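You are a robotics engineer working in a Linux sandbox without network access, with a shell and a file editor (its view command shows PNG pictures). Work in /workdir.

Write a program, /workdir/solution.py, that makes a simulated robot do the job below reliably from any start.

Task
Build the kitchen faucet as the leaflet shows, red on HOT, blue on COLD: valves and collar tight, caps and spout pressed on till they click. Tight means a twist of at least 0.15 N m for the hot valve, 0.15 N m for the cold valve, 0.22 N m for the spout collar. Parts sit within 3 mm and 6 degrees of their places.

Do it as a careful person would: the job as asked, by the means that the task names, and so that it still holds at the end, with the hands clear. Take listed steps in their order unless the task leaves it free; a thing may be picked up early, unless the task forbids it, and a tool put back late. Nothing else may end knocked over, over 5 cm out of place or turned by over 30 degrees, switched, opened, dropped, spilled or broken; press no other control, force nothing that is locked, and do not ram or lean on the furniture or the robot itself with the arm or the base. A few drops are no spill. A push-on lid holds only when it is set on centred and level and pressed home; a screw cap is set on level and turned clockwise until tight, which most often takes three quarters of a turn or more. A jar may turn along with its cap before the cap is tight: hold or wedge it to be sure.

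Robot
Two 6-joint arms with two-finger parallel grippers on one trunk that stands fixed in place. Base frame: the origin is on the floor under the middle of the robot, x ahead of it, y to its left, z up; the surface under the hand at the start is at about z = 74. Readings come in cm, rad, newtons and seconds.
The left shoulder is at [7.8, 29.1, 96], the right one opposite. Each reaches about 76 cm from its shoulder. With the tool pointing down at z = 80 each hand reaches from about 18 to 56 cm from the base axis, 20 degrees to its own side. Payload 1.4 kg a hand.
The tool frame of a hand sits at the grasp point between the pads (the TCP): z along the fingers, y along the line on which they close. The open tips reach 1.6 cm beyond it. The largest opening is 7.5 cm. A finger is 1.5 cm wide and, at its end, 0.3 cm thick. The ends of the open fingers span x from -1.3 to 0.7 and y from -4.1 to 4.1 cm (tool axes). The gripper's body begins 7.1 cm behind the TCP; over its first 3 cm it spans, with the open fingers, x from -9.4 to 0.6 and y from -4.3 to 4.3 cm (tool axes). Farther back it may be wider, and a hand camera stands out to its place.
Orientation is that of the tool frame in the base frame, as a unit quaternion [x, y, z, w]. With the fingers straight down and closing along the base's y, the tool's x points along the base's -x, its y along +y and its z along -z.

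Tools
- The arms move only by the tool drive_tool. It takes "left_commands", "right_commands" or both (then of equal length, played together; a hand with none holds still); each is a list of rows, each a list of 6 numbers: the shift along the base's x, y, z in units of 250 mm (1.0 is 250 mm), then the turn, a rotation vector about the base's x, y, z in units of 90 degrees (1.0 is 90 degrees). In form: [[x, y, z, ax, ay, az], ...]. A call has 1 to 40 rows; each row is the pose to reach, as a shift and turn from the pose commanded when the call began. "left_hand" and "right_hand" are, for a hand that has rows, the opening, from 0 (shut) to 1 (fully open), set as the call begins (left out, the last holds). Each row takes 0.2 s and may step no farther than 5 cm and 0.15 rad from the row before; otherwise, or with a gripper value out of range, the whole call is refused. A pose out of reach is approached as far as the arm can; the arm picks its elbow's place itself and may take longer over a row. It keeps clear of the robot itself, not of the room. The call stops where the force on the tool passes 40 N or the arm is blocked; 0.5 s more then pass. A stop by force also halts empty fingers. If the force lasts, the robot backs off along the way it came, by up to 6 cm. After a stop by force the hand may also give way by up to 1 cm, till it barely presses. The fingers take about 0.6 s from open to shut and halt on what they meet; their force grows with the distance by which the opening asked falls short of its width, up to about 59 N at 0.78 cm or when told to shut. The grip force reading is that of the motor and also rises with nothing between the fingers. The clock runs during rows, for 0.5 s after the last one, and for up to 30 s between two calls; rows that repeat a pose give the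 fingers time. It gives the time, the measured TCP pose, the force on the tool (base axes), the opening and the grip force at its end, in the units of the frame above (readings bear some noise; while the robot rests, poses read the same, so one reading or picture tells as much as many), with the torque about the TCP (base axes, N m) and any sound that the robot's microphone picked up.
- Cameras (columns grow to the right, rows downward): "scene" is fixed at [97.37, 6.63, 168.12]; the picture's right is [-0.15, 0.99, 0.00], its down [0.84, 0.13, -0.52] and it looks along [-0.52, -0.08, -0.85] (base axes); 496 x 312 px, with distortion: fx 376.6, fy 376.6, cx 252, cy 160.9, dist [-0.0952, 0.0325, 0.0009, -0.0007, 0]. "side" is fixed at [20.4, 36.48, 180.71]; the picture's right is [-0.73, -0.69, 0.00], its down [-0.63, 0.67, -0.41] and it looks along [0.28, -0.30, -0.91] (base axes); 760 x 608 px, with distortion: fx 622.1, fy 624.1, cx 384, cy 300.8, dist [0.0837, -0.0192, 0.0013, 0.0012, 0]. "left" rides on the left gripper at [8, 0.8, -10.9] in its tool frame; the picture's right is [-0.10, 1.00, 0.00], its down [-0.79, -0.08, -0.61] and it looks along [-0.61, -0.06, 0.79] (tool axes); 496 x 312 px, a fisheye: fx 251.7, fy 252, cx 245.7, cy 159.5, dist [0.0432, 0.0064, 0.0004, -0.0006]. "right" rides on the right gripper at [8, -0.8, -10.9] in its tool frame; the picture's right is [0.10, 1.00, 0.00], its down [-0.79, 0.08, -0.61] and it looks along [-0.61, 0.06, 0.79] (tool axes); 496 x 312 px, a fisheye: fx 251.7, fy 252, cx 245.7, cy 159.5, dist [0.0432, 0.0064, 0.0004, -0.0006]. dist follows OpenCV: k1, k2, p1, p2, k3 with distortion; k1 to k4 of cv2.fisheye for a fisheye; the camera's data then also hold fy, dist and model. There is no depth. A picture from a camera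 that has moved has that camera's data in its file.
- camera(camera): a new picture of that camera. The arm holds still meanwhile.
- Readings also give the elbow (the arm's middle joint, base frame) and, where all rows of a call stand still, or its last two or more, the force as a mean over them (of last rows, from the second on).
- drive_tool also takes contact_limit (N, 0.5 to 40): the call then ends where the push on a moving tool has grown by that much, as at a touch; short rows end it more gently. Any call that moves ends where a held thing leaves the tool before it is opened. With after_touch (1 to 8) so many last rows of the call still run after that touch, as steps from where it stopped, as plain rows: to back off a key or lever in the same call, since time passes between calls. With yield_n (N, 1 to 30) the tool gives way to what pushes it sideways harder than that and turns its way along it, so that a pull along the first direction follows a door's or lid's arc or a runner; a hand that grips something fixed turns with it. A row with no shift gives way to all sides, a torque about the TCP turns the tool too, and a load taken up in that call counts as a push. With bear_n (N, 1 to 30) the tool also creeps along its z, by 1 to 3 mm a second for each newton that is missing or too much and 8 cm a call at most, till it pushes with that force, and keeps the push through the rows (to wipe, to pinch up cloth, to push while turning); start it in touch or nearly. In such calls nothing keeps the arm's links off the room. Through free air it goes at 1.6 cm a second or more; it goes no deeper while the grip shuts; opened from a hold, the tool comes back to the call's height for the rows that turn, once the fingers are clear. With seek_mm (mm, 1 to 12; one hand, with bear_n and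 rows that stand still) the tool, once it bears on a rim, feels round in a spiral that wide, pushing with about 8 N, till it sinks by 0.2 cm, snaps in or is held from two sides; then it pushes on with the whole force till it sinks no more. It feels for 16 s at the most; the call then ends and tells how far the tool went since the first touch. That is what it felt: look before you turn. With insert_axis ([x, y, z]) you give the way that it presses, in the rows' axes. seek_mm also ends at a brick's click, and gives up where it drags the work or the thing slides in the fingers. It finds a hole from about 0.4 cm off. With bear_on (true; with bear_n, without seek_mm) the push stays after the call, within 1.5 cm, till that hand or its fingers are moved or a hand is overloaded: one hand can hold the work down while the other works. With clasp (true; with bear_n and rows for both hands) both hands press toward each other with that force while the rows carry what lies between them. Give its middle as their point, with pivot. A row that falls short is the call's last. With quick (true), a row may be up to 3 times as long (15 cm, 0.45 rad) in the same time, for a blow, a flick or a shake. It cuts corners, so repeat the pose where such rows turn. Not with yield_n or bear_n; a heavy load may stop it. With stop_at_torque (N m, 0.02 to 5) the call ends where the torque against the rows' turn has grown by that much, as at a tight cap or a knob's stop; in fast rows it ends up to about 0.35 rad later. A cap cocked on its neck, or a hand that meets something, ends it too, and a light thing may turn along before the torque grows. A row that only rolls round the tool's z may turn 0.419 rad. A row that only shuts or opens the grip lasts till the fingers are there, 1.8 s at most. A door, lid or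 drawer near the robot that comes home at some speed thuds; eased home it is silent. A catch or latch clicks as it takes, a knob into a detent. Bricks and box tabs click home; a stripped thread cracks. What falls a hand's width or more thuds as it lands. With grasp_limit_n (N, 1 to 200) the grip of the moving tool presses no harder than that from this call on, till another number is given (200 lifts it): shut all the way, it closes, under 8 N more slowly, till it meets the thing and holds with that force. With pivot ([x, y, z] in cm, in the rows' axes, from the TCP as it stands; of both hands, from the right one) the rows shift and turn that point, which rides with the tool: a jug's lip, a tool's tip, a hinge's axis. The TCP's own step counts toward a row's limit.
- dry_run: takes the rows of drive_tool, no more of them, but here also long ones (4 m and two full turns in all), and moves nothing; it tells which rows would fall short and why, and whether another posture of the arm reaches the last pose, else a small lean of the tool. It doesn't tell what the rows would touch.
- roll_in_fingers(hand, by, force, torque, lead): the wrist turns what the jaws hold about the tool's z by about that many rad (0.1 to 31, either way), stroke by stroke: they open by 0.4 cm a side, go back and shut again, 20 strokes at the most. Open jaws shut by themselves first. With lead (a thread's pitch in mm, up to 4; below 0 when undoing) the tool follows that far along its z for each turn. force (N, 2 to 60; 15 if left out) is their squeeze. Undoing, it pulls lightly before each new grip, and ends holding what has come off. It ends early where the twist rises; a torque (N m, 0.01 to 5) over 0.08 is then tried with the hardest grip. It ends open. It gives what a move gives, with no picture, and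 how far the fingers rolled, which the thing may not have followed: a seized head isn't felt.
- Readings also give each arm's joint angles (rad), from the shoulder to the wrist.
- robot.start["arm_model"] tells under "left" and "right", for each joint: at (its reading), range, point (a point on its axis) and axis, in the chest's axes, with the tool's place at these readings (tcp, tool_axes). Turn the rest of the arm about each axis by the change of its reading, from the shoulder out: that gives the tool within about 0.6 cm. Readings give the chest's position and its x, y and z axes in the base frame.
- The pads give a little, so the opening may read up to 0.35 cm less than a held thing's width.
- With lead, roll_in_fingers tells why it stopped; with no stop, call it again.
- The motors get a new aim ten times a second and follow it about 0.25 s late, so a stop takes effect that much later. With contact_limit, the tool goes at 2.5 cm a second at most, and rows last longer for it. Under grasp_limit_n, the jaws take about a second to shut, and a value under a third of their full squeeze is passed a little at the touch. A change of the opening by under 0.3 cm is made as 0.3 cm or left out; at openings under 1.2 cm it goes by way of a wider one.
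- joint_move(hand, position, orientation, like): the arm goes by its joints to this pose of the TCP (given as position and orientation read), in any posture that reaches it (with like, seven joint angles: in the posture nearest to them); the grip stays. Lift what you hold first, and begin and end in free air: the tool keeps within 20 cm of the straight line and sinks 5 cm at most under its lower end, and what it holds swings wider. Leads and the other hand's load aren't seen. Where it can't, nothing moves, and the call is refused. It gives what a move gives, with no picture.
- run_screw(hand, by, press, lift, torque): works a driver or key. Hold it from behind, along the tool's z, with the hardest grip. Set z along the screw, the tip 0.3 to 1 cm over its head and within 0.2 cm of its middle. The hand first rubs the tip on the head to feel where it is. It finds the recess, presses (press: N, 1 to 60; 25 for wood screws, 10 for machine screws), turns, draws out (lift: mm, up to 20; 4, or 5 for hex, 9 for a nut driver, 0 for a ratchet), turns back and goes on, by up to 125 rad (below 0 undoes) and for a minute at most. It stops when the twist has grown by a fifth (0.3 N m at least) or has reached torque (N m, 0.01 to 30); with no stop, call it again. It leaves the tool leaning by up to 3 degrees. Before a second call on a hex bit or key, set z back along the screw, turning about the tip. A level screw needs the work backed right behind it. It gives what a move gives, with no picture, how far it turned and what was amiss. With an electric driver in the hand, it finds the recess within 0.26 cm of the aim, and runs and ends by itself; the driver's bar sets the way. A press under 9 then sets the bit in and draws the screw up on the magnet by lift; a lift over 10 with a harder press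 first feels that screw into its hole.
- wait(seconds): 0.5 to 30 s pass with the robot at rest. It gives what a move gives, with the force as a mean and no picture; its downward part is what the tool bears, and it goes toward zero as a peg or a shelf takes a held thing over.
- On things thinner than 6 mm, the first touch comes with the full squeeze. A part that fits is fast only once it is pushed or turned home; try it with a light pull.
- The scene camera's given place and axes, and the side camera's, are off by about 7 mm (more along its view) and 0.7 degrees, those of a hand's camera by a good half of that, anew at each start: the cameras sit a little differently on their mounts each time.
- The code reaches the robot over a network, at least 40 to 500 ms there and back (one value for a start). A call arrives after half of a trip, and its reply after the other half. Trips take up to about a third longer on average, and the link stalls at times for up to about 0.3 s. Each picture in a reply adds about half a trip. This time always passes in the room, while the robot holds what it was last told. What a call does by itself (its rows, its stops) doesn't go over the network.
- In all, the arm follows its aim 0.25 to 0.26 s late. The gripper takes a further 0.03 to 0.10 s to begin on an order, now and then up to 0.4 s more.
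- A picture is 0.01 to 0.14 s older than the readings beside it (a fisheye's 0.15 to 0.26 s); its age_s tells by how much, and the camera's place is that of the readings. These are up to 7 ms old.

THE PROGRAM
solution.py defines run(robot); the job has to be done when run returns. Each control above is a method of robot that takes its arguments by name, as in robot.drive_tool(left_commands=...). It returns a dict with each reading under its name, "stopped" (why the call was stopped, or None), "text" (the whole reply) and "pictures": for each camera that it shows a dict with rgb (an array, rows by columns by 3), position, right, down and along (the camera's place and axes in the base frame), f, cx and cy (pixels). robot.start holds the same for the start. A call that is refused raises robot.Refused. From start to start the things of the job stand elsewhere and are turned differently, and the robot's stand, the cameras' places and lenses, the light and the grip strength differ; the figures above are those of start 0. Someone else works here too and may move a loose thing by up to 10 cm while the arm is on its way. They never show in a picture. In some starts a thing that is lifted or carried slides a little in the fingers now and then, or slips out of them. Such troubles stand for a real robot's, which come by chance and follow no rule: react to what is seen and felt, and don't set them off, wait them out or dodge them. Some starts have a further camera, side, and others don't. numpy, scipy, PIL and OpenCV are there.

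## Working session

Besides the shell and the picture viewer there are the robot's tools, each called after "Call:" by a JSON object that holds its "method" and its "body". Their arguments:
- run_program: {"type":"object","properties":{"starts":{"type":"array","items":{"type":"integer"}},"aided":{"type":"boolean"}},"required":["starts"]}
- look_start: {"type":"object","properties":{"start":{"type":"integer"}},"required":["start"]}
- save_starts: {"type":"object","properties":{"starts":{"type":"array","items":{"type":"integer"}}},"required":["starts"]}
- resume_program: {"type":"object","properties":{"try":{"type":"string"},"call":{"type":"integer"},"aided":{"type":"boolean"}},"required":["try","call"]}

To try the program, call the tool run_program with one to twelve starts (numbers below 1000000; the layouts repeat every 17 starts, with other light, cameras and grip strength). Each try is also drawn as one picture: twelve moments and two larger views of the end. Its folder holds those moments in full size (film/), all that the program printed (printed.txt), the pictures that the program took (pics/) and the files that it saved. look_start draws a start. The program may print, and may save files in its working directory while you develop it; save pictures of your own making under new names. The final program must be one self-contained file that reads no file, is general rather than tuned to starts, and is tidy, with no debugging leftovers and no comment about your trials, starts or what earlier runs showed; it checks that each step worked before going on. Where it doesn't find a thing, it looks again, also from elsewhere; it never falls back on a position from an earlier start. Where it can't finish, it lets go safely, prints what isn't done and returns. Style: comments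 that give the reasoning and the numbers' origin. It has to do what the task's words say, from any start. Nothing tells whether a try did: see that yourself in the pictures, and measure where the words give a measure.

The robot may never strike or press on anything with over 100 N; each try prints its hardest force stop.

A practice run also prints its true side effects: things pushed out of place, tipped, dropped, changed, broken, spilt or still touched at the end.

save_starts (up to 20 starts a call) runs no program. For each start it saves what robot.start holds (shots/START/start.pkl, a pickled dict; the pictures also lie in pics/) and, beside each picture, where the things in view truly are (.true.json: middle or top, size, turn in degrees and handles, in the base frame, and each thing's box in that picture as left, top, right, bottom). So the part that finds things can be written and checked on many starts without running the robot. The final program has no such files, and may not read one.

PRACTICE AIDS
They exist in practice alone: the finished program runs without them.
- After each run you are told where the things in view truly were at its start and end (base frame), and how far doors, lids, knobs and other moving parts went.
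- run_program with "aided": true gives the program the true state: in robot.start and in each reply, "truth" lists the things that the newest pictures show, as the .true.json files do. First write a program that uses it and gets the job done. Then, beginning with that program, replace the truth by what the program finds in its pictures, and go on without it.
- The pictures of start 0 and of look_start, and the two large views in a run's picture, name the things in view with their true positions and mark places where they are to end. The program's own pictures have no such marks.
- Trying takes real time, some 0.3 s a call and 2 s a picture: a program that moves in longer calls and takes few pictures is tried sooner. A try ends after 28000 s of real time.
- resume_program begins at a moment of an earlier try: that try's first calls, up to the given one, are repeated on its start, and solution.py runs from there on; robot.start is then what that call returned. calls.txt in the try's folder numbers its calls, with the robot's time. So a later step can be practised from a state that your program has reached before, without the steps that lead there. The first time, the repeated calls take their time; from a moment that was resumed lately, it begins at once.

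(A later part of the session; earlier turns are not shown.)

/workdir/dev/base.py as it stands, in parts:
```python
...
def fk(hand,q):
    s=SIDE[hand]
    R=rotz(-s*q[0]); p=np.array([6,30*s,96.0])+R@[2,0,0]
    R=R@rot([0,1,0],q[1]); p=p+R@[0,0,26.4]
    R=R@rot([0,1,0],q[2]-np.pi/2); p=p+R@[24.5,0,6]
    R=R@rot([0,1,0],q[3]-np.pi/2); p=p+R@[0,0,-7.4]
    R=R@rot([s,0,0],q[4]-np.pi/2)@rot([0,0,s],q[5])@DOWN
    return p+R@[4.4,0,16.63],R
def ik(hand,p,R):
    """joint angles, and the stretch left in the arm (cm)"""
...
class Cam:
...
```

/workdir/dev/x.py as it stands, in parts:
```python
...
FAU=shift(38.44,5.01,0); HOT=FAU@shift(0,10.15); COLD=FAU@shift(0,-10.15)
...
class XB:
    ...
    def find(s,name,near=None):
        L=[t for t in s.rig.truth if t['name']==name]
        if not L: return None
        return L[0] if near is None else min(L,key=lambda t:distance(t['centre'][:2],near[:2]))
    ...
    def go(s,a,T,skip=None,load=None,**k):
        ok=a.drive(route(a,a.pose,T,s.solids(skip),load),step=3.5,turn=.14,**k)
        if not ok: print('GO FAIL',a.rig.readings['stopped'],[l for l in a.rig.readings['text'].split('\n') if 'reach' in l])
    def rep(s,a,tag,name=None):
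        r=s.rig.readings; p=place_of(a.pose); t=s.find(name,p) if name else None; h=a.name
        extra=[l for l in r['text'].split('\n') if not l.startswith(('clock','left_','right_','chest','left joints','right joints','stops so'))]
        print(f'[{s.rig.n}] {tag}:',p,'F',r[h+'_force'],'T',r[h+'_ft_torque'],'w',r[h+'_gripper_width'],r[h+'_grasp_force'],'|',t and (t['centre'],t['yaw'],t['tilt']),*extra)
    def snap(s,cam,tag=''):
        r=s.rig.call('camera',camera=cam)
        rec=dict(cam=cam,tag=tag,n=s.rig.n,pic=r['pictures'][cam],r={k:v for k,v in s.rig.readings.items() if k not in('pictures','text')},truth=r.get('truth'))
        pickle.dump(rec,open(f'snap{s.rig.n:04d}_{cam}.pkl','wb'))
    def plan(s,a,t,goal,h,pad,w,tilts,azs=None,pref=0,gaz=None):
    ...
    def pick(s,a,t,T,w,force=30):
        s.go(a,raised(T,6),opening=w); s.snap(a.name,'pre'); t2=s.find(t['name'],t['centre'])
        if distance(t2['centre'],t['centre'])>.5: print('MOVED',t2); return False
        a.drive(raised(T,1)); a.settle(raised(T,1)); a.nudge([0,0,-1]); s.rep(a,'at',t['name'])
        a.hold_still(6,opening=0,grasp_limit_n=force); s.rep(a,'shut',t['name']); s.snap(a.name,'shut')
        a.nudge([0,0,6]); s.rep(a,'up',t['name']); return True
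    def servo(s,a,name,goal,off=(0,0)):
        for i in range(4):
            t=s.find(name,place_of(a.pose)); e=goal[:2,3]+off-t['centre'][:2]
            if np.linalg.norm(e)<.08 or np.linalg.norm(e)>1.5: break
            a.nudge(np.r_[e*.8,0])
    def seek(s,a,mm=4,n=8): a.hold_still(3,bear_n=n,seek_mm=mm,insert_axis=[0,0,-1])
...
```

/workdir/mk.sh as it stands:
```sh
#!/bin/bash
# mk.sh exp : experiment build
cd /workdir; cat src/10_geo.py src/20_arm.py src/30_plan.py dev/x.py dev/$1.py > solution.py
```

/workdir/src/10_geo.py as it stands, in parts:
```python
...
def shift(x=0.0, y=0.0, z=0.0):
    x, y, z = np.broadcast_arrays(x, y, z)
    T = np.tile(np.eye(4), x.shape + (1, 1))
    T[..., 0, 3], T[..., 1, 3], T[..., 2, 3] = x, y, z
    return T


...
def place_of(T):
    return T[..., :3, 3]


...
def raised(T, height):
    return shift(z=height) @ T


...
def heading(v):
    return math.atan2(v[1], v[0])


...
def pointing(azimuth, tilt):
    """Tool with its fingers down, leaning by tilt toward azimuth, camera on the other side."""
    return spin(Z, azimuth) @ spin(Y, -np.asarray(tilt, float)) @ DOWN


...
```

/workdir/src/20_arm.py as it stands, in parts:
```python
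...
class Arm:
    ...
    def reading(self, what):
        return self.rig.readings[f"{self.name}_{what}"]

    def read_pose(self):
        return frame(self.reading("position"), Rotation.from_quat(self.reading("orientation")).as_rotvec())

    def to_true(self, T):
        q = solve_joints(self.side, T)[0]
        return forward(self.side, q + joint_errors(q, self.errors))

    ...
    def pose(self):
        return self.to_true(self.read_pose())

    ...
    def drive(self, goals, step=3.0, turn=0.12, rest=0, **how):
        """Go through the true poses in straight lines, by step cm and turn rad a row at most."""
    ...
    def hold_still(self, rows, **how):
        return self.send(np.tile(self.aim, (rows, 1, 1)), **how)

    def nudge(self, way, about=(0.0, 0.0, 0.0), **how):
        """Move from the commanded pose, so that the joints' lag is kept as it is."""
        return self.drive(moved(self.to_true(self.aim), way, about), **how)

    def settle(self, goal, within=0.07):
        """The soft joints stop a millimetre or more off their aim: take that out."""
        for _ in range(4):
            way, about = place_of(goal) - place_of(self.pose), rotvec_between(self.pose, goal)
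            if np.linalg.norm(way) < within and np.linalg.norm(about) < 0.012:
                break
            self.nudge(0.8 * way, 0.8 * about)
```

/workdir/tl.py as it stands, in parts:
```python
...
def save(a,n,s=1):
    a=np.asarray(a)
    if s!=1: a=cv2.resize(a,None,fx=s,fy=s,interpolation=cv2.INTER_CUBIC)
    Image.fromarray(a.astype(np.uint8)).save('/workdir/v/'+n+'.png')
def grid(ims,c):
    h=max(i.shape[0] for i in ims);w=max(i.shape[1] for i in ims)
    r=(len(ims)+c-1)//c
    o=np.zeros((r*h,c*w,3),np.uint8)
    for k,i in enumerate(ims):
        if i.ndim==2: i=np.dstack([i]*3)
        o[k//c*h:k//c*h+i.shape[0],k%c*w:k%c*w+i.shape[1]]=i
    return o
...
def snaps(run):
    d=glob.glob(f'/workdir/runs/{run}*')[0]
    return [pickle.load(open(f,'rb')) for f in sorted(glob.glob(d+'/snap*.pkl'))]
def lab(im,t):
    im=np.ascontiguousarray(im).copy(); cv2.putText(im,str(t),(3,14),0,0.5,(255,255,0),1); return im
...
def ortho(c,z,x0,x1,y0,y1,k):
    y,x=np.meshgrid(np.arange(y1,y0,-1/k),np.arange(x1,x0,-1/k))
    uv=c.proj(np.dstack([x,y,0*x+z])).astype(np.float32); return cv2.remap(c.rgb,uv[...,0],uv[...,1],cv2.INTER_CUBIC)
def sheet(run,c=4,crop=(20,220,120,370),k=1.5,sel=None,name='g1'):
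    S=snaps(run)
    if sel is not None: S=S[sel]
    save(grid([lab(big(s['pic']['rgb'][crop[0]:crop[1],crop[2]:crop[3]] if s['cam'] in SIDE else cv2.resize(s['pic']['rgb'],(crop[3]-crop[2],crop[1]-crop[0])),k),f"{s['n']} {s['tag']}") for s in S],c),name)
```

```bash
cd /workdir; head -24 runs/012_start8/printed.txt | cut -c1-260; python - <<'E'
from tl import *
sheet('012',c=3,crop=(0,250,90,400),k=1.4)
E
```

```text
[4] servo: [38.44 15.84 88.3 ] F [-0.4, -0.1, -0.8] T [-0.01, -0.01, 0.0] w 0.68 59.3 | ([38.6, 15.2, 85.6], 80.0, 2)
[5] down: [38.24 15.8  87.95] F [-1.1, 0.6, -1.2] T [0.04, 0.04, 0.01] w 0.68 59.2 | ([38.4, 15.2, 85.3], 80.0, 1)
[6] down: [38.24 15.74 87.54] F [-1.6, 0.1, -0.6] T [-0.02, 0.03, 0.01] w 0.68 59.2 | ([38.4, 15.2, 84.9], 80.0, 1)
[7] down: [38.34 15.76 87.11] F [-0.1, -0.2, -1.0] T [0.04, 0.02, 0.01] w 0.68 58.9 | ([38.5, 15.2, 84.4], 80.0, 1)
[8] down: [38.3  15.78 86.76] F [-0.5, -0.1, -0.2] T [0.03, 0.03, -0.01] w 0.68 59.0 | ([38.5, 15.2, 84.1], 80.0, 1)
[9] down: [38.35 15.82 86.45] F [-0.3, -0.8, -0.6] T [0.0, 0.04, -0.03] w 0.68 59.5 | ([38.5, 15.2, 83.8], 80.0, 1)
[10] down: [38.42 15.8  85.99] F [2.9, 0.5, 1.1] T [0.43, 0.22, -0.02] w 0.68 58.8 | ([38.5, 15.2, 83.3], 81.0, 0)
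[11] down: [38.37 15.64 85.93] F [0.2, 1.0, 4.0] T [0.41, 0.08, -0.02] w 0.68 59.3 | ([38.5, 15.2, 83.3], 82.0, 0)
[12] down: [38.35 15.6  85.89] F [-0.1, 3.0, 6.2] T [0.37, 0.11, -0.04] w 0.68 58.8 | ([38.5, 15.2, 83.3], 82.0, 0)
[13] down: [38.36 15.54 85.79] F [-0.6, 7.2, 9.6] T [0.44, 0.07, -0.03] w 0.68 59.3 | ([38.5, 15.2, 83.3], 82.0, 0)
[16] open: [38.36 15.49 85.26] F [-0.1, 0.2, 0.5] T [-0.03, 0.0, -0.01] w 2.48 0.0 | ([38.5, 15.2, 83.3], 82.0, 0)
[18] off: [38.29 15.56 89.99] F [-0.8, -0.1, -1.2] T [0.0, -0.03, 0.0] w 2.48 0.1 | ([38.5, 15.2, 83.3], 82.0, 0)
{'name': 'hot valve', 'centre': [38.5, 15.2, 83.3], 'size': [2.6, 3.0, 6.7], 'yaw': 82.0, 'tilt': 0, 'foot_top_z': [80.0, 86.7]}
[26] grip: [38.26 14.94 82.74] F [-1.0, 0.4, -0.6] T [-0.03, -0.02, -0.04] w 2.84 59.2 | ([38.5, 15.2, 83.3], 82.0, 0)
[27] turn: [38.17 15.07 82.99] F [-0.3, 0.3, -1.0] T [0.0, -0.03, 0.02] w 2.84 59.5 | ([38.5, 15.2, 83.6], 23.0, 2)
[33] grip: [38.37 15.04 82.7 ] F [-0.5, 1.0, 0.9] T [-0.05, 0.03, -0.04] w 2.84 59.5 | ([38.5, 15.2, 83.3], 23.0, 0)
[34] turn: [38.29 14.99 82.94] F [0.7, 0.5, -2.2] T [0.02, 0.04, 0.01] w 2.75 58.9 | ([38.3, 15.3, 83.5], -31.0, 7)
[41] grip: [38.38 15.06 82.66] F [-0.7, 1.1, 0.7] T [-0.12, -0.11, -0.23] w 2.75 59.1 | ([38.5, 15.2, 83.3], -32.0, 0)
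[42] turn: [38.23 15.04 82.94] F [1.1, -0.1, -1.0] T [0.02, 0.0, 0.03] w 2.56 58.7 | ([38.5, 15.2, 83.6], -78.0, 1)
[48] grip: [38.33 14.96 82.67] F [0.5, 1.5, 0.5] T [-0.2, 0.11, -0.03] w 2.56 59.3 | ([38.5, 15.2, 83.3], -79.0, 0)
[49] turn: [38.27 14.95 82.75] F [4.1, -1.1, -5.1] T [0.01, 0.18, 0.07] w 2.56 58.9 | ([38.5, 15.2, 83.3], -139.0, 0)
[54] grip: [38.2  15.07 82.67] F [0.3, -0.7, -0.8] T [-0.05, 0.08, 0.02] w 2.56 59.4 | ([38.5, 15.2, 83.3], -140.0, 0)
[55] turn: [38.15 15.09 82.72] F [-0.9, 1.6, -4.3] T [-0.19, -0.18, 0.03] w 2.56 58.9 | ([38.5, 15.2, 83.2], 161.0, 0)
[60] grip: [38.32 15.1  82.73] F [1.4, -1.1, 2.1] T [-0.01, 0.14, 0.0] w 2.56 59.4 | ([38.5, 15.2, 83.2], 161.0, 0)
```

View /workdir/v/g1.png

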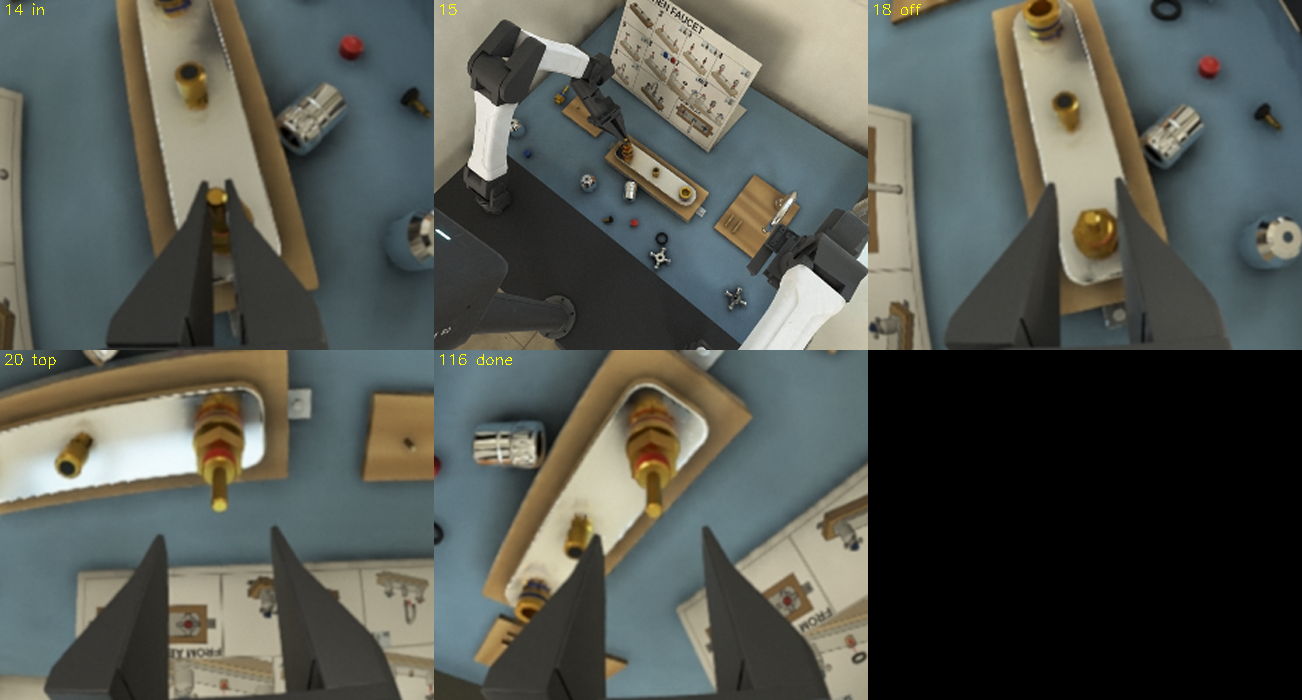

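```bash
cd /workdir; cat > dev/f3.py <<'E'
def run(robot):
    b=XB(robot); a=b.L; n='hot valve'; a.opening=4.2
    T=lambda az,z=81.5: HOT@shift(.15,0,z)@pointing(az,.2)@shift(0,0,-1)
    a.drive(T(.2,88))
    for i in range(6):
        a.drive([T(z) for z in np.linspace(.7-2.09,.7,8)[1:]] if i else T(.7),opening=4.2)
        a.hold_still(1,opening=0,grasp_limit_n=60); b.rep(a,'grip',n)
        ok=a.drive([T(z,81.3) for z in np.linspace(.7,.7-2.09,20)[1:]],stop_at_torque=.2); b.rep(a,'turn',n)
        if not ok: break
        a.hold_still(1,opening=4.2)
    for i in range(16):
        a.nudge([0,0,0],[0,0,-.05],rest=2); t=b.find(n); r=b.rig.readings; print(b.rig.n,t['yaw'],t['centre'][2],r['left_ft_torque'],r['left_force'],r['left_gripper_width'],round(math.degrees(heading(a.pose[:,1])),1),round(math.degrees(heading(a.aim[:,1])),1),r.get('sound',''),r['stopped'] or '')
    print(b.rig.readings['text'])
E
./mk.sh f3
```

```text
(no output)
```

Call:
{"method": "resume_program", "body": {"try": "012_start8", "call": 187, "aided": true}}

```text
start 8: the program ran to its end; ended at 365 s after 32 calls; force stops 0; side effects: mixer valve hot is still touched; picture: runs/013_start8/film.png
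truly, at the start (base frame, cm): jumper washer middle [18.7, 13.6, 75.4], turned -109.0 degrees; valve shroud middle [24.8, 47.0, 76.6], turned 26.0 degrees; cross handle middle [25.3, -31.0, 74.8], turned -173.0 degrees; jumper washer middle [23.4, 30.3, 75.4], turned -149.0 degrees; valve shroud middle [25.1, 18.7, 76.6], turned 65.0 degrees; cross handle middle [21.3, -9.8, 74.8], turned -75.0 degrees; spout seal middle [25.7, -7.0, 74.2], turned -61.0 degrees; hot valve middle [49.5, 36.1, 75.3], turned -97.0 degrees; hot index cap middle [24.4, 1.5, 74.8], turned 110.0 degrees; cold valve middle [42.0, 44.6, 75.3], turned 12.0 degrees; cold index cap middle [21.1, 39.2, 74.8], turned -131.0 degrees; spout collar middle [30.3, 8.2, 75.7], turned -168.0 degrees; swan neck spout middle [47.4, -27.2, 83.5], turned -91.0 degrees; valve board middle [41.5, 34.0, 75.2], turned -90.0 degrees; spout board middle [46.6, -24.2, 75.6], turned -91.0 degrees; faucet leaflet middle [65.2, 18.0, 87.3], turned -93.0 degrees
truly, at the end (base frame, cm): jumper washer middle [20.4, 8.0, 74.6], turned 80.0 degrees; valve shroud middle [24.8, 47.0, 76.6], turned 26.0 degrees; cross handle middle [25.3, -31.0, 74.8], turned -173.0 degrees; jumper washer middle [38.5, 15.1, 80.2], turned -115.0 degrees; valve shroud middle [25.1, 18.7, 76.6], turned 65.0 degrees; cross handle middle [21.3, -9.8, 74.8], turned -75.0 degrees; spout seal middle [25.7, -7.0, 74.2], turned -61.0 degrees; hot valve middle [38.5, 15.2, 82.8], turned -72.0 degrees; hot index cap middle [24.4, 1.5, 74.8], turned 110.0 degrees; cold valve middle [42.0, 44.6, 75.3], turned 12.0 degrees; cold index cap middle [21.1, 39.2, 74.8], turned -131.0 degrees; spout collar middle [30.5, 7.9, 75.7], turned -59.0 degrees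; swan neck spout middle [47.4, -27.2, 83.5], turned -91.0 degrees; valve board middle [41.5, 34.0, 75.2], turned -90.0 degrees; faucet leaflet middle [65.2, 18.0, 87.3], turned -93.0 degrees; spout board middle [46.6, -24.2, 75.6], turned -91.0 degrees
5.23 82.54] F [-1.9, -0.2, 2.7] T [0.06, -0.01, 0.0] w 2.88 58.6 | ([38.5, 15.2, 82.8], -13.0, 0)
[15] grip: [38.36 15.01 82.62] F [-2.8, 1.6, 0.4] T [-0.26, -0.29, -0.03] w 2.86 58.9 | ([38.5, 15.2, 82.8], -13.0, 0)
[16] turn: [38.45 14.96 82.59] F [0.4, 0.1, 2.2] T [0.0, -0.06, -0.18] w 2.52 59.0 | ([38.5, 15.2, 82.8], -71.0, 0) stopped in row 14 (left hand): the torque grew by the amount asked; the commanded pose is now the measured one
17 -71.0 82.8 [0.09, -0.03, 0.24] [0.0, -1.1, 2.6] 2.52 49.5 47.8  
18 -74.0 82.8 [0.19, -0.1, 0.29] [-0.5, -1.8, 1.8] 2.52 46.8 44.9  
19 -76.0 82.8 [0.16, -0.24, 0.33] [-1.7, -0.7, 0.1] 2.52 44.3 42.0  
20 -79.0 82.8 [0.13, -0.18, 0.24] [-1.3, -1.3, 3.5] 2.52 41.4 39.1  
21 -82.0 82.8 [0.09, -0.3, 0.31] [-2.9, 0.6, -0.3] 2.54 38.9 36.2  
22 -82.0 82.8 [0.06, 0.08, 0.64] [2.7, -2.0, 0.1] 2.54 38.0 33.4  
23 -82.0 82.8 [0.01, -0.01, 0.92] [-0.7, -0.4, -0.1] 2.54 36.8 30.5  
24 -82.0 82.8 [0.12, -0.15, 1.01] [-0.6, -1.1, -0.9] 2.57 34.3 27.6  
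25 -82.0 82.8 [0.13, -0.12, 0.91] [-2.0, -0.9, 0.2] 2.65 30.9 24.7  
26 -82.0 82.8 [0.11, 0.12, 0.74] [2.2, -1.6, 2.3] 2.68 27.0 21.8  
27 -82.0 82.8 [0.14, 0.11, 0.67] [0.5, -2.7, 1.8] 2.72 23.6 18.9  
28 -82.0 82.8 [0.09, -0.34, 0.62] [-2.4, -1.8, 0.1] 2.74 20.3 16.1  
29 -82.0 82.8 [0.19, -0.56, 0.69] [-2.8, -0.7, 0.1] 2.74 17.9 13.2  
30 -72.0 82.8 [-0.03, -0.04, -0.05] [0.5, 0.2, -0.6] 0.0 10.8 11.1  stopped in row 3 (left hand): the held thing left the tool; the commanded pose is now the measured one
31 -72.0 82.8 [-0.02, -0.04, 0.03] [-1.3, 0.4, -0.3] 0.0 8.3 8.2  
32 -72.0 82.8 [0.07, -0.04, 0.03] [-0.6, -0.5, 1.4] 0.0 5.7 5.3  
clock: 365.0
left_position: [39.0, 12.94, 82.9]
left_orientation: [0.665, 0.735, -0.081, 0.101]
left_force: [-0.6, -0.5, 1.4]
left_mean force: [-0.48, -1.18, 1.13]
left_ft_torque: [0.07, -0.04, 0.03]
left_gripper_width: 0.0
left_grasp_force: 44.3
left_joint angles: [0.48, 0.459, 0.0, 1.861, 0.665, 1.363, -0.974]
left_elbow: [18.09, 23.69, 119.7]
right_position: [26.89, -31.84, 101.15]
right_orientation: [-0.005, 0.997, 0.012, 0.073]
right_force: [0.3, -0.3, 0.3]
right_mean force: [-0.1, 0.31, 0.17]
right_ft_torque: [0.04, 0.02, 0.03]
right_gripper_width: 7.51
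right_grasp_force: 0.0
right_joint angles: [-0.096, -0.194, 0.0, 1.859, 1.333, 1.532, -0.103]
right_elbow: [2.89, -29.71, 121.89]
left joints allow a turn about the tool's z of: [1.047, -3.142]
chest position: [-0.01, -0.01, 96.01]
chest axes: [[1.0, 0.0, 0.0], [0.0, 1.0, 0.0], [0.0, 0.0, 1.0]]
```

```bash
cd /workdir; head -20 runs/013_start8/printed.txt | cut -c1-300; tail -3 runs/012_start8/calls.txt
```

```text
[3] grip: [38.35 15.04 82.64] F [-0.8, 0.4, 1.1] T [0.04, -0.05, -0.01] w 2.9 58.9 | ([38.5, 15.2, 83.0], -19.0, 0)
[4] turn: [38.34 15.27 82.58] F [0.5, -1.4, 5.3] T [0.05, -0.02, 0.0] w 2.9 59.0 | ([38.5, 15.2, 82.9], -138.0, 0)
[7] grip: [38.34 14.96 82.67] F [-2.1, 1.8, -0.6] T [-0.29, -0.33, 0.03] w 2.9 58.5 | ([38.5, 15.1, 82.9], -138.0, 0)
[8] turn: [38.28 15.28 82.61] F [-0.9, 0.1, 3.8] T [0.07, 0.05, 0.02] w 2.9 58.7 | ([38.5, 15.2, 82.9], 105.0, 0)
[11] grip: [38.36 14.97 82.62] F [-2.6, 2.5, 0.2] T [-0.27, -0.34, 0.01] w 2.9 58.9 | ([38.5, 15.2, 82.9], 105.0, 0)
[12] turn: [38.31 15.23 82.54] F [-1.9, -0.2, 2.7] T [0.06, -0.01, 0.0] w 2.88 58.6 | ([38.5, 15.2, 82.8], -13.0, 0)
[15] grip: [38.36 15.01 82.62] F [-2.8, 1.6, 0.4] T [-0.26, -0.29, -0.03] w 2.86 58.9 | ([38.5, 15.2, 82.8], -13.0, 0)
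[16] turn: [38.45 14.96 82.59] F [0.4, 0.1, 2.2] T [0.0, -0.06, -0.18] w 2.52 59.0 | ([38.5, 15.2, 82.8], -71.0, 0) stopped in row 14 (left hand): the torque grew by the amount asked; the commanded pose is now the measured one
17 -71.0 82.8 [0.09, -0.03, 0.24] [0.0, -1.1, 2.6] 2.52 49.5 47.8  
18 -74.0 82.8 [0.19, -0.1, 0.29] [-0.5, -1.8, 1.8] 2.52 46.8 44.9  
19 -76.0 82.8 [0.16, -0.24, 0.33] [-1.7, -0.7, 0.1] 2.52 44.3 42.0  
20 -79.0 82.8 [0.13, -0.18, 0.24] [-1.3, -1.3, 3.5] 2.52 41.4 39.1  
21 -82.0 82.8 [0.09, -0.3, 0.31] [-2.9, 0.6, -0.3] 2.54 38.9 36.2  
22 -82.0 82.8 [0.06, 0.08, 0.64] [2.7, -2.0, 0.1] 2.54 38.0 33.4  
23 -82.0 82.8 [0.01, -0.01, 0.92] [-0.7, -0.4, -0.1] 2.54 36.8 30.5  
24 -82.0 82.8 [0.12, -0.15, 1.01] [-0.6, -1.1, -0.9] 2.57 34.3 27.6  
25 -82.0 82.8 [0.13, -0.12, 0.91] [-2.0, -0.9, 0.2] 2.65 30.9 24.7  
26 -82.0 82.8 [0.11, 0.12, 0.74] [2.2, -1.6, 2.3] 2.68 27.0 21.8  
27 -82.0 82.8 [0.14, 0.11, 0.67] [0.5, -2.7, 1.8] 2.72 23.6 18.9  
28 -82.0 82.8 [0.09, -0.34, 0.62] [-2.4, -1.8, 0.1] 2.74 20.3 16.1  
185 299.0 s drive_tool
186 300.2 s drive_tool
187 300.3 s camera
```

```bash
cd /workdir
cat >> dev/x.py <<'E'
def put(b,a,n,src,goal,z,h,pad,w,force,tilts=np.arange(-30,41,5),azs=None,pref=0,off=(0,0)):
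    for tr in range(2):
        t=b.find(n,src); T,T2=b.plan(a,t,goal@shift(z=z),h,pad,w,tilts,azs,pref)
        if b.pick(a,t,T,w,force): break
    t=b.find(n,place_of(a.pose)); b.go(a,raised(T2,4),skip=t,load=np.array([[0,0,pad[1]+h-1,2.]])); a.drive(raised(T2,.6)); a.settle(raised(T2,.6)); b.rep(a,'over',n)
    b.servo(a,n,goal,off); b.rep(a,'servo',n); b.snap(a.name,'over')
def down(b,a,n,steps,d=.5,F=8):
    for i in range(steps):
        a.nudge([0,0,-d],step=.15); b.rep(a,'down',n)
        if a.reading('force')[2]>F: break
def leave(b,a,n,w):
    b.snap(a.name,'in'); a.aim=a.read_pose(); a.hold_still(2,opening=w); b.rep(a,'open',n); a.nudge([0,0,5]); b.snap(a.name,'off'); b.rep(a,'off',n)
E
cat > dev/f4.py <<'E'
def run(robot):
    b=XB(robot); a=b.L; a.nudge([0,0,8]); a.hold_still(2,opening=5)
    n='valve shroud'; put(b,a,n,[25,18],HOT,86.2,1.9,(0,.8),5.8,30); down(b,a,n,1,4.5); down(b,a,n,10); leave(b,a,n,5.5)
    n='cross handle'; put(b,a,n,[21,-10],HOT,86.2,.8,(0,1.0),4.4,40,azs=np.arange(45,360,90),pref=15); down(b,a,n,10,.4); leave(b,a,n,4.2)
    n='hot index cap'; put(b,a,n,[21,-10],HOT,86.2,.75,(0,1.0),3.4,40); down(b,a,n,12,.4,30); leave(b,a,n,3.4)
E
./mk.sh f4
```

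```text
(no output)
```

Call:
{"method": "resume_program", "body": {"try": "013_start8", "call": 219, "aided": true}}

```text
start 8: the program ran to its end; ended at 483 s after 99 calls; force stops 0; side effects: none; picture: runs/014_start8/film.png
truly, at the start (base frame, cm): jumper washer middle [18.7, 13.6, 75.4], turned -109.0 degrees; valve shroud middle [24.8, 47.0, 76.6], turned 26.0 degrees; cross handle middle [25.3, -31.0, 74.8], turned -173.0 degrees; jumper washer middle [23.4, 30.3, 75.4], turned -149.0 degrees; valve shroud middle [25.1, 18.7, 76.6], turned 65.0 degrees; cross handle middle [21.3, -9.8, 74.8], turned -75.0 degrees; spout seal middle [25.7, -7.0, 74.2], turned -61.0 degrees; hot valve middle [49.5, 36.1, 75.3], turned -97.0 degrees; hot index cap middle [24.4, 1.5, 74.8], turned 110.0 degrees; cold valve middle [42.0, 44.6, 75.3], turned 12.0 degrees; cold index cap middle [21.1, 39.2, 74.8], turned -131.0 degrees; spout collar middle [30.3, 8.2, 75.7], turned -168.0 degrees; swan neck spout middle [47.4, -27.2, 83.5], turned -91.0 degrees; valve board middle [41.5, 34.0, 75.2], turned -90.0 degrees; spout board middle [46.6, -24.2, 75.6], turned -91.0 degrees; faucet leaflet middle [65.2, 18.0, 87.3], turned -93.0 degrees
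truly, at the end (base frame, cm): jumper washer middle [20.4, 8.0, 74.6], turned 80.0 degrees; valve shroud middle [24.8, 47.0, 76.6], turned 26.0 degrees; cross handle middle [25.3, -31.0, 74.8], turned -173.0 degrees; valve shroud middle [38.5, 15.1, 81.0], turned 112.0 degrees; cross handle middle [38.5, 15.2, 84.4], turned 166.0 degrees; spout seal middle [25.7, -7.0, 74.2], turned -61.0 degrees; hot valve middle [38.5, 15.2, 82.8], turned -72.0 degrees; hot index cap middle [38.5, 15.2, 86.0], turned -171.0 degrees; cold valve middle [42.0, 44.6, 75.3], turned 12.0 degrees; cold index cap middle [21.1, 39.2, 74.8], turned -131.0 degrees; spout collar middle [30.5, 7.9, 75.7], turned -59.0 degrees; swan neck spout middle [47.4, -27.2, 83.5], turned -91.0 degrees; valve board middle [41.5, 34.0, 75.2], turned -90.0 degrees; faucet leaflet middle [65.2, 18.0, 87.3], turned -93.0 degrees; spout board middle [46.6, -24.2, 75.6], turned -91.0 degrees
 ] F [-2.9, 0.0, 7.4] T [-0.02, 0.07, -0.01] w 2.39 33.0 | ([38.3, 15.3, 87.1], 176.0, 22)
[60] down: [37.97 15.1  88.24] F [-5.3, -3.8, 13.4] T [-0.12, 0.08, -0.03] w 2.39 32.4 | ([38.3, 15.2, 87.0], 175.0, 22)
[62] open: [38.04 14.97 87.8 ] F [0.0, -0.5, 0.2] T [0.05, -0.02, 0.0] w 4.19 0.1 | ([38.0, 15.1, 86.4], 174.0, 39)
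[64] off: [38.21 14.84 92.46] F [-0.3, 0.0, -0.3] T [0.0, -0.04, -0.01] w 4.19 0.1 | ([38.0, 15.1, 86.4], 174.0, 40)
plan hot index cap tilt 5 az 190 30 cost 0.0 0.69
[71] at: [24.31  1.62 75.86] F [-0.5, 0.4, 0.3] T [-0.01, 0.02, -0.01] w 3.29 0.0 | ([24.4, 1.5, 74.8], 110.0, 0)
[72] shut: [24.32  1.63 75.86] F [-0.5, -0.5, 1.5] T [0.03, -0.03, 0.02] w 1.87 34.4 | ([24.8, 1.7, 74.8], 107.0, 0)
[74] up: [24.36  1.7  81.62] F [0.5, -0.4, -0.9] T [0.01, 0.01, -0.03] w 1.87 34.9 | ([24.8, 1.8, 80.4], 107.0, 0)
[80] over: [38.29 15.12 88.51] F [0.2, -0.6, 0.2] T [-0.01, -0.03, 0.0] w 1.85 33.4 | ([38.7, 15.3, 87.7], -168.0, 3)
[84] servo: [37.88 14.75 88.56] F [-0.8, -0.2, -0.2] T [0.01, 0.01, -0.03] w 1.85 33.9 | ([38.4, 15.1, 87.7], -168.0, 3)
[86] down: [37.97 14.73 88.36] F [-0.6, 0.0, 0.1] T [0.03, 0.01, -0.02] w 1.85 33.7 | ([38.5, 15.0, 87.6], -168.0, 3)
[87] down: [37.9  14.74 87.91] F [0.4, -0.3, 1.0] T [-0.04, 0.03, -0.03] w 1.85 33.0 | ([38.4, 15.1, 87.1], -168.0, 3)
[88] down: [37.94 14.74 87.49] F [0.7, 0.8, 0.2] T [0.0, -0.01, -0.02] w 1.85 33.3 | ([38.4, 15.1, 86.7], -168.0, 3)
[89] down: [38.02 14.83 86.99] F [-1.3, 0.0, 0.4] T [0.01, -0.01, 0.03] w 1.85 33.6 | ([38.5, 15.1, 86.2], -168.0, 3)
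[90] down: [37.98 14.8  86.83] F [0.2, 0.8, 7.0] T [0.07, -0.02, 0.02] w 1.85 34.0 | ([38.5, 15.1, 86.1], -168.0, 3)
[91] down: [37.96 14.81 86.69] F [1.2, 0.3, 11.7] T [0.05, 0.01, 0.05] w 1.85 32.9 | ([38.5, 15.1, 86.0], -168.0, 2) heard: snap
[92] down: [37.95 14.79 86.61] F [0.6, 1.2, 16.1] T [0.04, 0.02, 0.04] w 1.84 33.0 | ([38.5, 15.1, 86.0], -168.0, 1)
[93] down: [37.93 14.77 86.42] F [1.1, 1.9, 23.1] T [0.12, -0.02, 0.03] w 1.84 33.0 | ([38.5, 15.2, 86.0], -170.0, 0)
[94] down: [37.72 14.85 86.16] F [1.4, 2.1, 26.3] T [0.12, 0.02, 0.02] w 1.84 32.7 | ([38.5, 15.2, 86.0], -170.0, 0)
[95] down: [37.64 14.87 85.9 ] F [1.3, 2.0, 30.1] T [0.21, 0.17, 0.07] w 1.84 33.1 | ([38.5, 15.2, 86.0], -170.0, 0)
[97] open: [37.93 14.35 85.92] F [1.7, 0.9, 32.2] T [0.5, 0.24, -0.01] w 3.42 0.0 | ([38.5, 15.2, 86.0], -171.0, 0)
[99] off: [37.8  14.67 89.4 ] F [-0.7, -0.9, -1.4] T [-0.03, 0.0, 0.02] w 3.44 0.0 | ([38.5, 15.2, 86.0], -171.0, 0)
```

```bash
cd /workdir; cut -c1-220 runs/014_start8/printed.txt | head -48; python - <<'E'
from tl import *
sheet('014',c=5,crop=(20,230,130,360),k=1.3)
E
```

```text
plan valve shroud tilt 10 az 230 340 cost 0.0 0.0
[10] at: [25.06 18.8  76.74] F [0.4, 0.3, 1.0] T [-0.01, 0.01, -0.01] w 5.8 0.0 | ([25.1, 18.7, 76.6], 65.0, 0)
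[11] shut: [25.02 18.83 76.7 ] F [-0.3, 0.3, -0.4] T [-0.02, 0.0, 0.03] w 4.05 28.9 | ([25.4, 18.8, 76.6], 67.0, 0)
[13] up: [24.96 18.7  82.47] F [-0.3, 0.5, -2.4] T [0.0, 0.0, -0.01] w 4.05 28.9 | ([25.3, 18.8, 82.3], 67.0, 0)
[19] over: [38.27 15.28 89.4 ] F [-0.9, -0.2, -1.6] T [0.01, 0.03, -0.01] w 4.05 29.0 | ([38.6, 15.3, 89.3], 112.0, 0)
[22] servo: [38.01 15.07 89.38] F [1.3, -0.3, -0.7] T [-0.01, 0.0, -0.02] w 4.05 29.0 | ([38.4, 15.2, 89.2], 112.0, 0)
[24] down: [38.07 15.08 85.08] F [-0.3, -0.3, -1.0] T [-0.01, 0.03, -0.02] w 4.05 29.8 | ([38.4, 15.1, 85.0], 112.0, 0)
[25] down: [38.05 15.07 84.62] F [-0.4, 0.4, -1.0] T [0.01, 0.0, 0.03] w 4.05 29.5 | ([38.4, 15.1, 84.6], 112.0, 0)
[26] down: [38.06 15.   84.06] F [-1.0, 0.4, -0.7] T [0.04, -0.01, -0.04] w 4.05 29.1 | ([38.5, 15.1, 84.0], 112.0, 0)
[27] down: [38.07 15.07 83.64] F [0.2, -1.1, 0.1] T [0.04, 0.03, 0.04] w 4.05 29.1 | ([38.4, 15.1, 83.6], 112.0, 0)
[28] down: [38.12 15.02 83.12] F [-0.4, -0.5, -0.5] T [0.0, 0.02, -0.03] w 4.05 29.1 | ([38.5, 15.1, 83.1], 112.0, 0)
[29] down: [38.08 15.01 82.61] F [-0.3, -0.1, -0.9] T [-0.02, 0.01, 0.01] w 4.05 29.3 | ([38.5, 15.1, 82.5], 112.0, 0)
[30] down: [38.07 15.03 82.11] F [-0.1, 0.1, -1.5] T [0.01, -0.02, 0.01] w 4.05 29.3 | ([38.5, 15.1, 82.1], 112.0, 0)
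[31] down: [38.1  15.03 81.65] F [-0.3, -0.9, -1.0] T [0.01, -0.01, 0.0] w 4.05 29.1 | ([38.5, 15.1, 81.6], 112.0, 0)
[32] down: [38.06 14.99 81.14] F [-0.6, -0.7, -0.6] T [0.01, -0.01, 0.0] w 4.05 29.1 | ([38.5, 15.1, 81.1], 112.0, 0)
[33] down: [38.08 14.99 81.  ] F [-1.0, 1.6, 8.7] T [-0.13, 0.02, -0.01] w 4.05 29.1 | ([38.5, 15.1, 81.0], 112.0, 0)
[35] open: [38.06 15.02 80.63] F [-0.3, -0.3, 0.8] T [0.0, 0.02, -0.01] w 5.54 0.1 | ([38.5, 15.1, 81.0], 112.0, 0)
[37] off: [37.98 15.   85.27] F [-0.6, 0.6, -1.6] T [0.0, -0.03, 0.0] w 5.54 0.1 | ([38.5, 15.1, 81.0], 112.0, 0)
plan cross handle tilt -15 az 45 225 cost 1.42 0.2
[45] at: [ 21.34 -10.06  76.48] F [1.1, -0.5, 8.8] T [-0.27, -0.01, 0.0] w 4.54 0.1 | ([21.4, -10.0, 74.9], -74.0, 4)
[46] shut: [ 21.18 -10.13  76.55] F [0.3, 0.3, 11.8] T [-0.22, -0.08, 0.01] w 2.75 33.5 | ([21.5, -9.6, 75.1], -77.0, 11)
[48] up: [ 21.72 -10.1   81.13] F [1.6, -0.9, -1.7] T [-0.01, 0.01, 0.0] w 2.41 33.1 | ([21.9, -9.5, 79.2], -78.0, 20)
[54] over: [38.27 15.01 88.6 ] F [0.7, -1.1, -0.5] T [-0.01, 0.01, 0.0] w 2.39 32.5 | ([38.7, 15.3, 87.2], 176.0, 21)
[56] servo: [38.04 14.86 88.61] F [1.3, -1.5, -0.4] T [0.0, 0.05, 0.01] w 2.39 33.3 | ([38.4, 15.2, 87.2], 176.0, 21)
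[58] down: [37.94 15.05 88.39] F [-0.2, -1.1, 3.2] T [-0.01, 0.04, 0.0] w 2.39 32.8 | ([38.3, 15.3, 87.1], 176.0, 21)
[59] down: [37.97 15.07 88.3 ] F [-2.9, 0.0, 7.4] T [-0.02, 0.07, -0.01] w 2.39 33.0 | ([38.3, 15.3, 87.1], 176.0, 22)
[60] down: [37.97 15.1  88.24] F [-5.3, -3.8, 13.4] T [-0.12, 0.08, -0.03] w 2.39 32.4 | ([38.3, 15.2, 87.0], 175.0, 22)
[62] open: [38.04 14.97 87.8 ] F [0.0, -0.5, 0.2] T [0.05, -0.02, 0.0] w 4.19 0.1 | ([38.0, 15.1, 86.4], 174.0, 39)
[64] off: [38.21 14.84 92.46] F [-0.3, 0.0, -0.3] T [0.0, -0.04, -0.01] w 4.19 0.1 | ([38.0, 15.1, 86.4], 174.0, 40)
plan hot index cap tilt 5 az 190 30 cost 0.0 0.69
[71] at: [24.31  1.62 75.86] F [-0.5, 0.4, 0.3] T [-0.01, 0.02, -0.01] w 3.29 0.0 | ([24.4, 1.5, 74.8], 110.0, 0)
[72] shut: [24.32  1.63 75.86] F [-0.5, -0.5, 1.5] T [0.03, -0.03, 0.02] w 1.87 34.4 | ([24.8, 1.7, 74.8], 107.0, 0)
[74] up: [24.36  1.7  81.62] F [0.5, -0.4, -0.9] T [0.01, 0.01, -0.03] w 1.87 34.9 | ([24.8, 1.8, 80.4], 107.0, 0)
[80] over: [38.29 15.12 88.51] F [0.2, -0.6, 0.2] T [-0.01, -0.03, 0.0] w 1.85 33.4 | ([38.7, 15.3, 87.7], -168.0, 3)
[84] servo: [37.88 14.75 88.56] F [-0.8, -0.2, -0.2] T [0.01, 0.01, -0.03] w 1.85 33.9 | ([38.4, 15.1, 87.7], -168.0, 3)
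[86] down: [37.97 14.73 88.36] F [-0.6, 0.0, 0.1] T [0.03, 0.01, -0.02] w 1.85 33.7 | ([38.5, 15.0, 87.6], -168.0, 3)
[87] down: [37.9  14.74 87.91] F [0.4, -0.3, 1.0] T [-0.04, 0.03, -0.03] w 1.85 33.0 | ([38.4, 15.1, 87.1], -168.0, 3)
[88] down: [37.94 14.74 87.49] F [0.7, 0.8, 0.2] T [0.0, -0.01, -0.02] w 1.85 33.3 | ([38.4, 15.1, 86.7], -168.0, 3)
[89] down: [38.02 14.83 86.99] F [-1.3, 0.0, 0.4] T [0.01, -0.01, 0.03] w 1.85 33.6 | ([38.5, 15.1, 86.2], -168.0, 3)
[90] down: [37.98 14.8  86.83] F [0.2, 0.8, 7.0] T [0.07, -0.02, 0.02] w 1.85 34.0 | ([38.5, 15.1, 86.1], -168.0, 3)
[91] down: [37.96 14.81 86.69] F [1.2, 0.3, 11.7] T [0.05, 0.01, 0.05] w 1.85 32.9 | ([38.5, 15.1, 86.0], -168.0, 2) heard: snap
[92] down: [37.95 14.79 86.61] F [0.6, 1.2, 16.1] T [0.04, 0.02, 0.04] w 1.84 33.0 | ([38.5, 15.1, 86.0], -168.0, 1)
[93] down: [37.93 14.77 86.42] F [1.1, 1.9, 23.1] T [0.12, -0.02, 0.03] w 1.84 33.0 | ([38.5, 15.2, 86.0], -170.0, 0)
[94] down: [37.72 14.85 86.16] F [1.4, 2.1, 26.3] T [0.12, 0.02, 0.02] w 1.84 32.7 | ([38.5, 15.2, 86.0], -170.0, 0)
[95] down: [37.64 14.87 85.9 ] F [1.3, 2.0, 30.1] T [0.21, 0.17, 0.07] w 1.84 33.1 | ([38.5, 15.2, 86.0], -170.0, 0)
[97] open: [37.93 14.35 85.92] F [1.7, 0.9, 32.2] T [0.5, 0.24, -0.01] w 3.42 0.0 | ([38.5, 15.2, 86.0], -171.0, 0)
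[99] off: [37.8  14.67 89.4 ] F [-0.7, -0.9, -1.4] T [-0.03, 0.0, 0.02] w 3.44 0.0 | ([38.5, 15.2, 86.0], -171.0, 0)
```

View /workdir/v/g1.png

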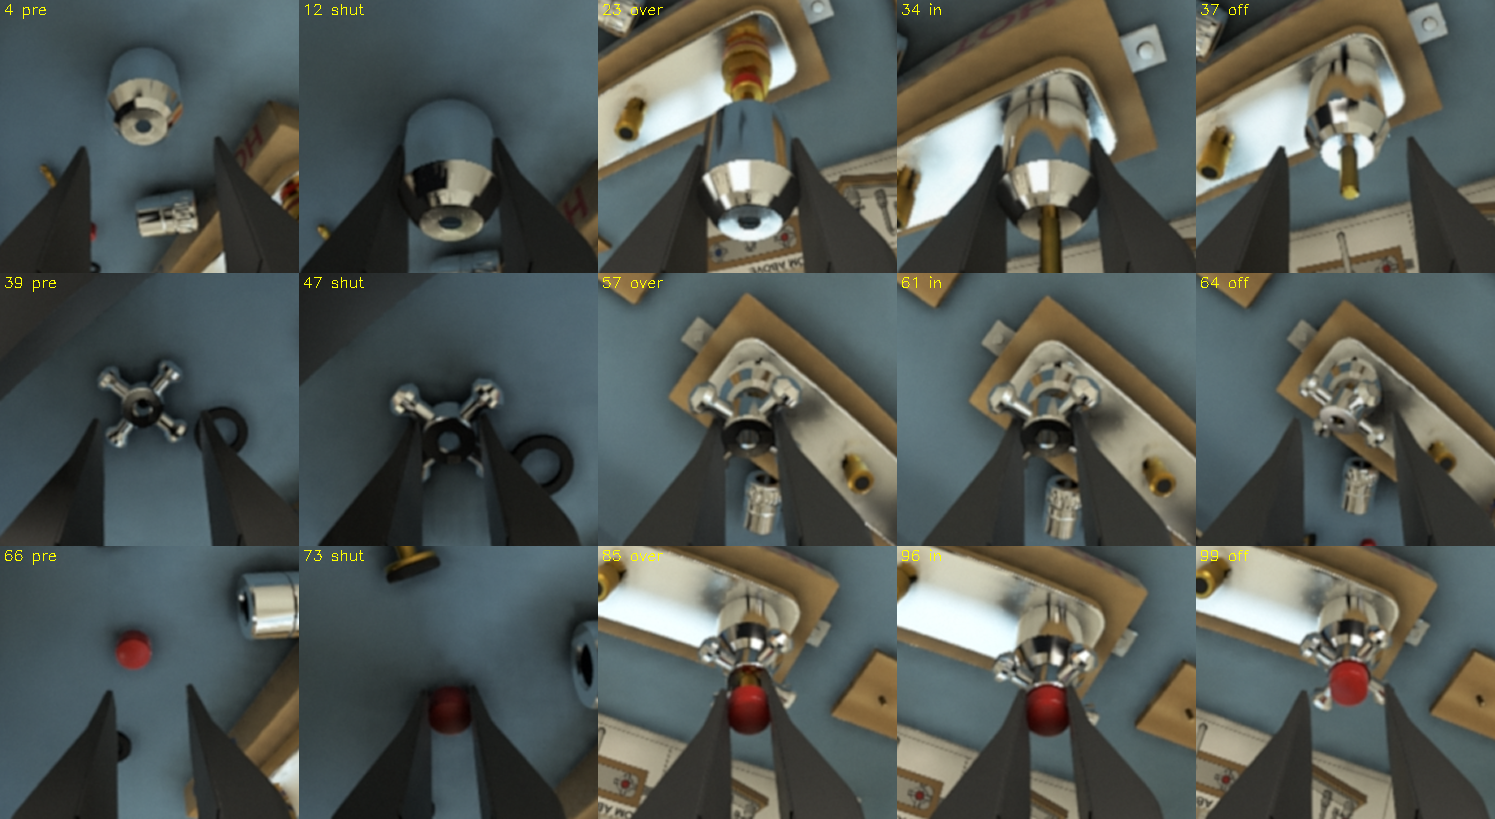

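```bash
cd /workdir
cat >> tl.py <<'E'
G={}; exec(open('/workdir/src/10_geo.py').read()+open('/workdir/src/20_arm.py').read(),G)
DQ8={'left':[-1.29,-0.01,0.33,0.31,-2.68,-1.11],'right':[0.51,-0.03,0.53,-0.39,1.51,1.03]}
def cam8(s):
    h=s['cam']; c=Cam(s['pic']); p,R=pose(s['r'],h); p2,R2=fk(h,ik(h,p,R)[0]+np.radians(DQ8[h]))
    c.p=p2+R2@R.T@(c.p-p); c.R=R2@R.T@c.R; return c
E
python - <<'E'
from tl import *
S=snaps('014'); o=[]
for s in S:
    if s['n'] in(4,12,37,66,73): o.append(lab(ortho(cam8(s),75.7,25.5,35.5,2.9,12.9,30),s['n']))
save(grid(o,5),'g1')
E
```

```text
(no output)
```

View /workdir/v/g1.png

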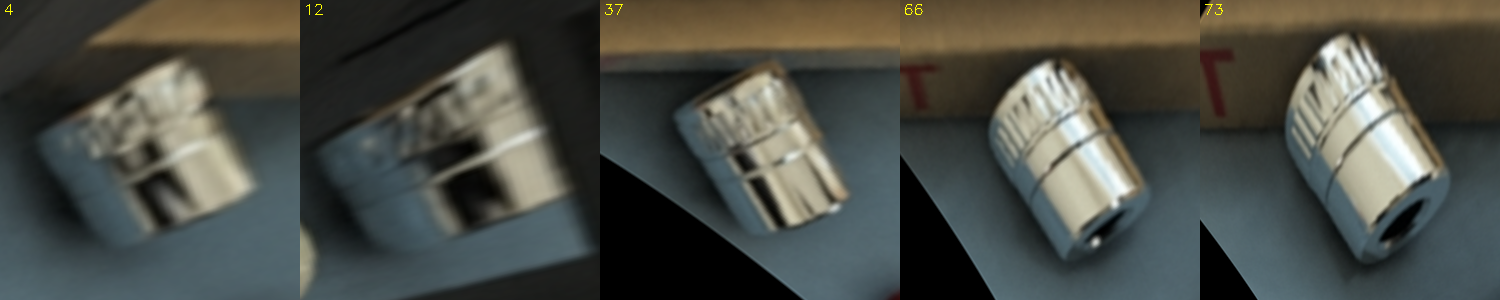

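```bash
cd /workdir; cat >> dev/x.py <<'E'
def tol(b,a,n,goal,offs,depth=1.2,seek=5,F=8,base=(0,0)):
    T0=a.pose
    for off in offs:
        a.drive(T0); a.settle(T0); b.servo(a,n,goal,np.add(off,base)); t0=b.find(n,place_of(a.pose)); z0=t0['centre'][2]
        a.nudge([0,0,-depth],step=.15); t=b.find(n,place_of(a.pose)); s=f"{b.rig.n} off {np.array(t0['centre'][:2])-goal[:2,3]-base} plain: sank {z0-t['centre'][2]:.1f} at {np.array(t['centre'][:2])-goal[:2,3]} tilt {t['tilt']} F {a.reading('force')}"
        if z0-t['centre'][2]<depth-.35 and seek:
            c=b.rig.readings['clock']; b.seek(a,seek,F); t=b.find(n,place_of(a.pose)); s+=f" | seek {b.rig.readings['clock']-c:.0f}s sank {z0-t['centre'][2]:.1f} at {np.array(t['centre'][:2])-goal[:2,3]} tilt {t['tilt']} F {a.reading('force')} {[l for l in b.rig.readings['text'].split(chr(10)) if 'went' in l or 'heard' in l or 'stopped' in l]}"
        print(s); a.nudge([0,0,T0[2,3]-a.to_true(a.aim)[2,3]+.5],step=.5); 
        if a.width<.2: print('lost'); return
        a.aim=a.read_pose()
    a.drive(T0); a.settle(T0); b.servo(a,n,goal,base)
E
cat > dev/f5.py <<'E'
def run(robot):
    b=XB(robot); a=b.L; a.aim=a.read_pose(); b.snap('side')
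    n='spout seal'; put(b,a,n,[25,-7],FAU,80.6,.25,(0,1.45),4.8,6,pref=15)
    tol(b,a,n,FAU,[(.15,0),(0,.2),(-.3,0)],1.6,5,5)
    down(b,a,n,8,.5,6); leave(b,a,n,4.6)
    n='spout collar'
    for tr in range(2):
        t=dict(b.find(n)); t['yaw']=-151; T,T2=b.plan(a,t,FAU@shift(z=80.6),3.3,(-.2,.6),4.8,np.arange(-80,81,5))
        if b.pick(a,t,T,4.8,60): break
    a.nudge([0,0,8]); b.go(a,raised(T2,6),skip=b.find(n)); a.drive(raised(T2,.6)); a.settle(raised(T2,.6)); b.rep(a,'over',n); b.snap('left','over')
    tol(b,a,n,FAU,[(0,0),(.15,0),(0,.2),(-.3,0),(0,-.4)],1.6)
    down(b,a,n,8,.5,6); leave(b,a,n,4.6)
E
./mk.sh f5
```

```text
(no output)
```

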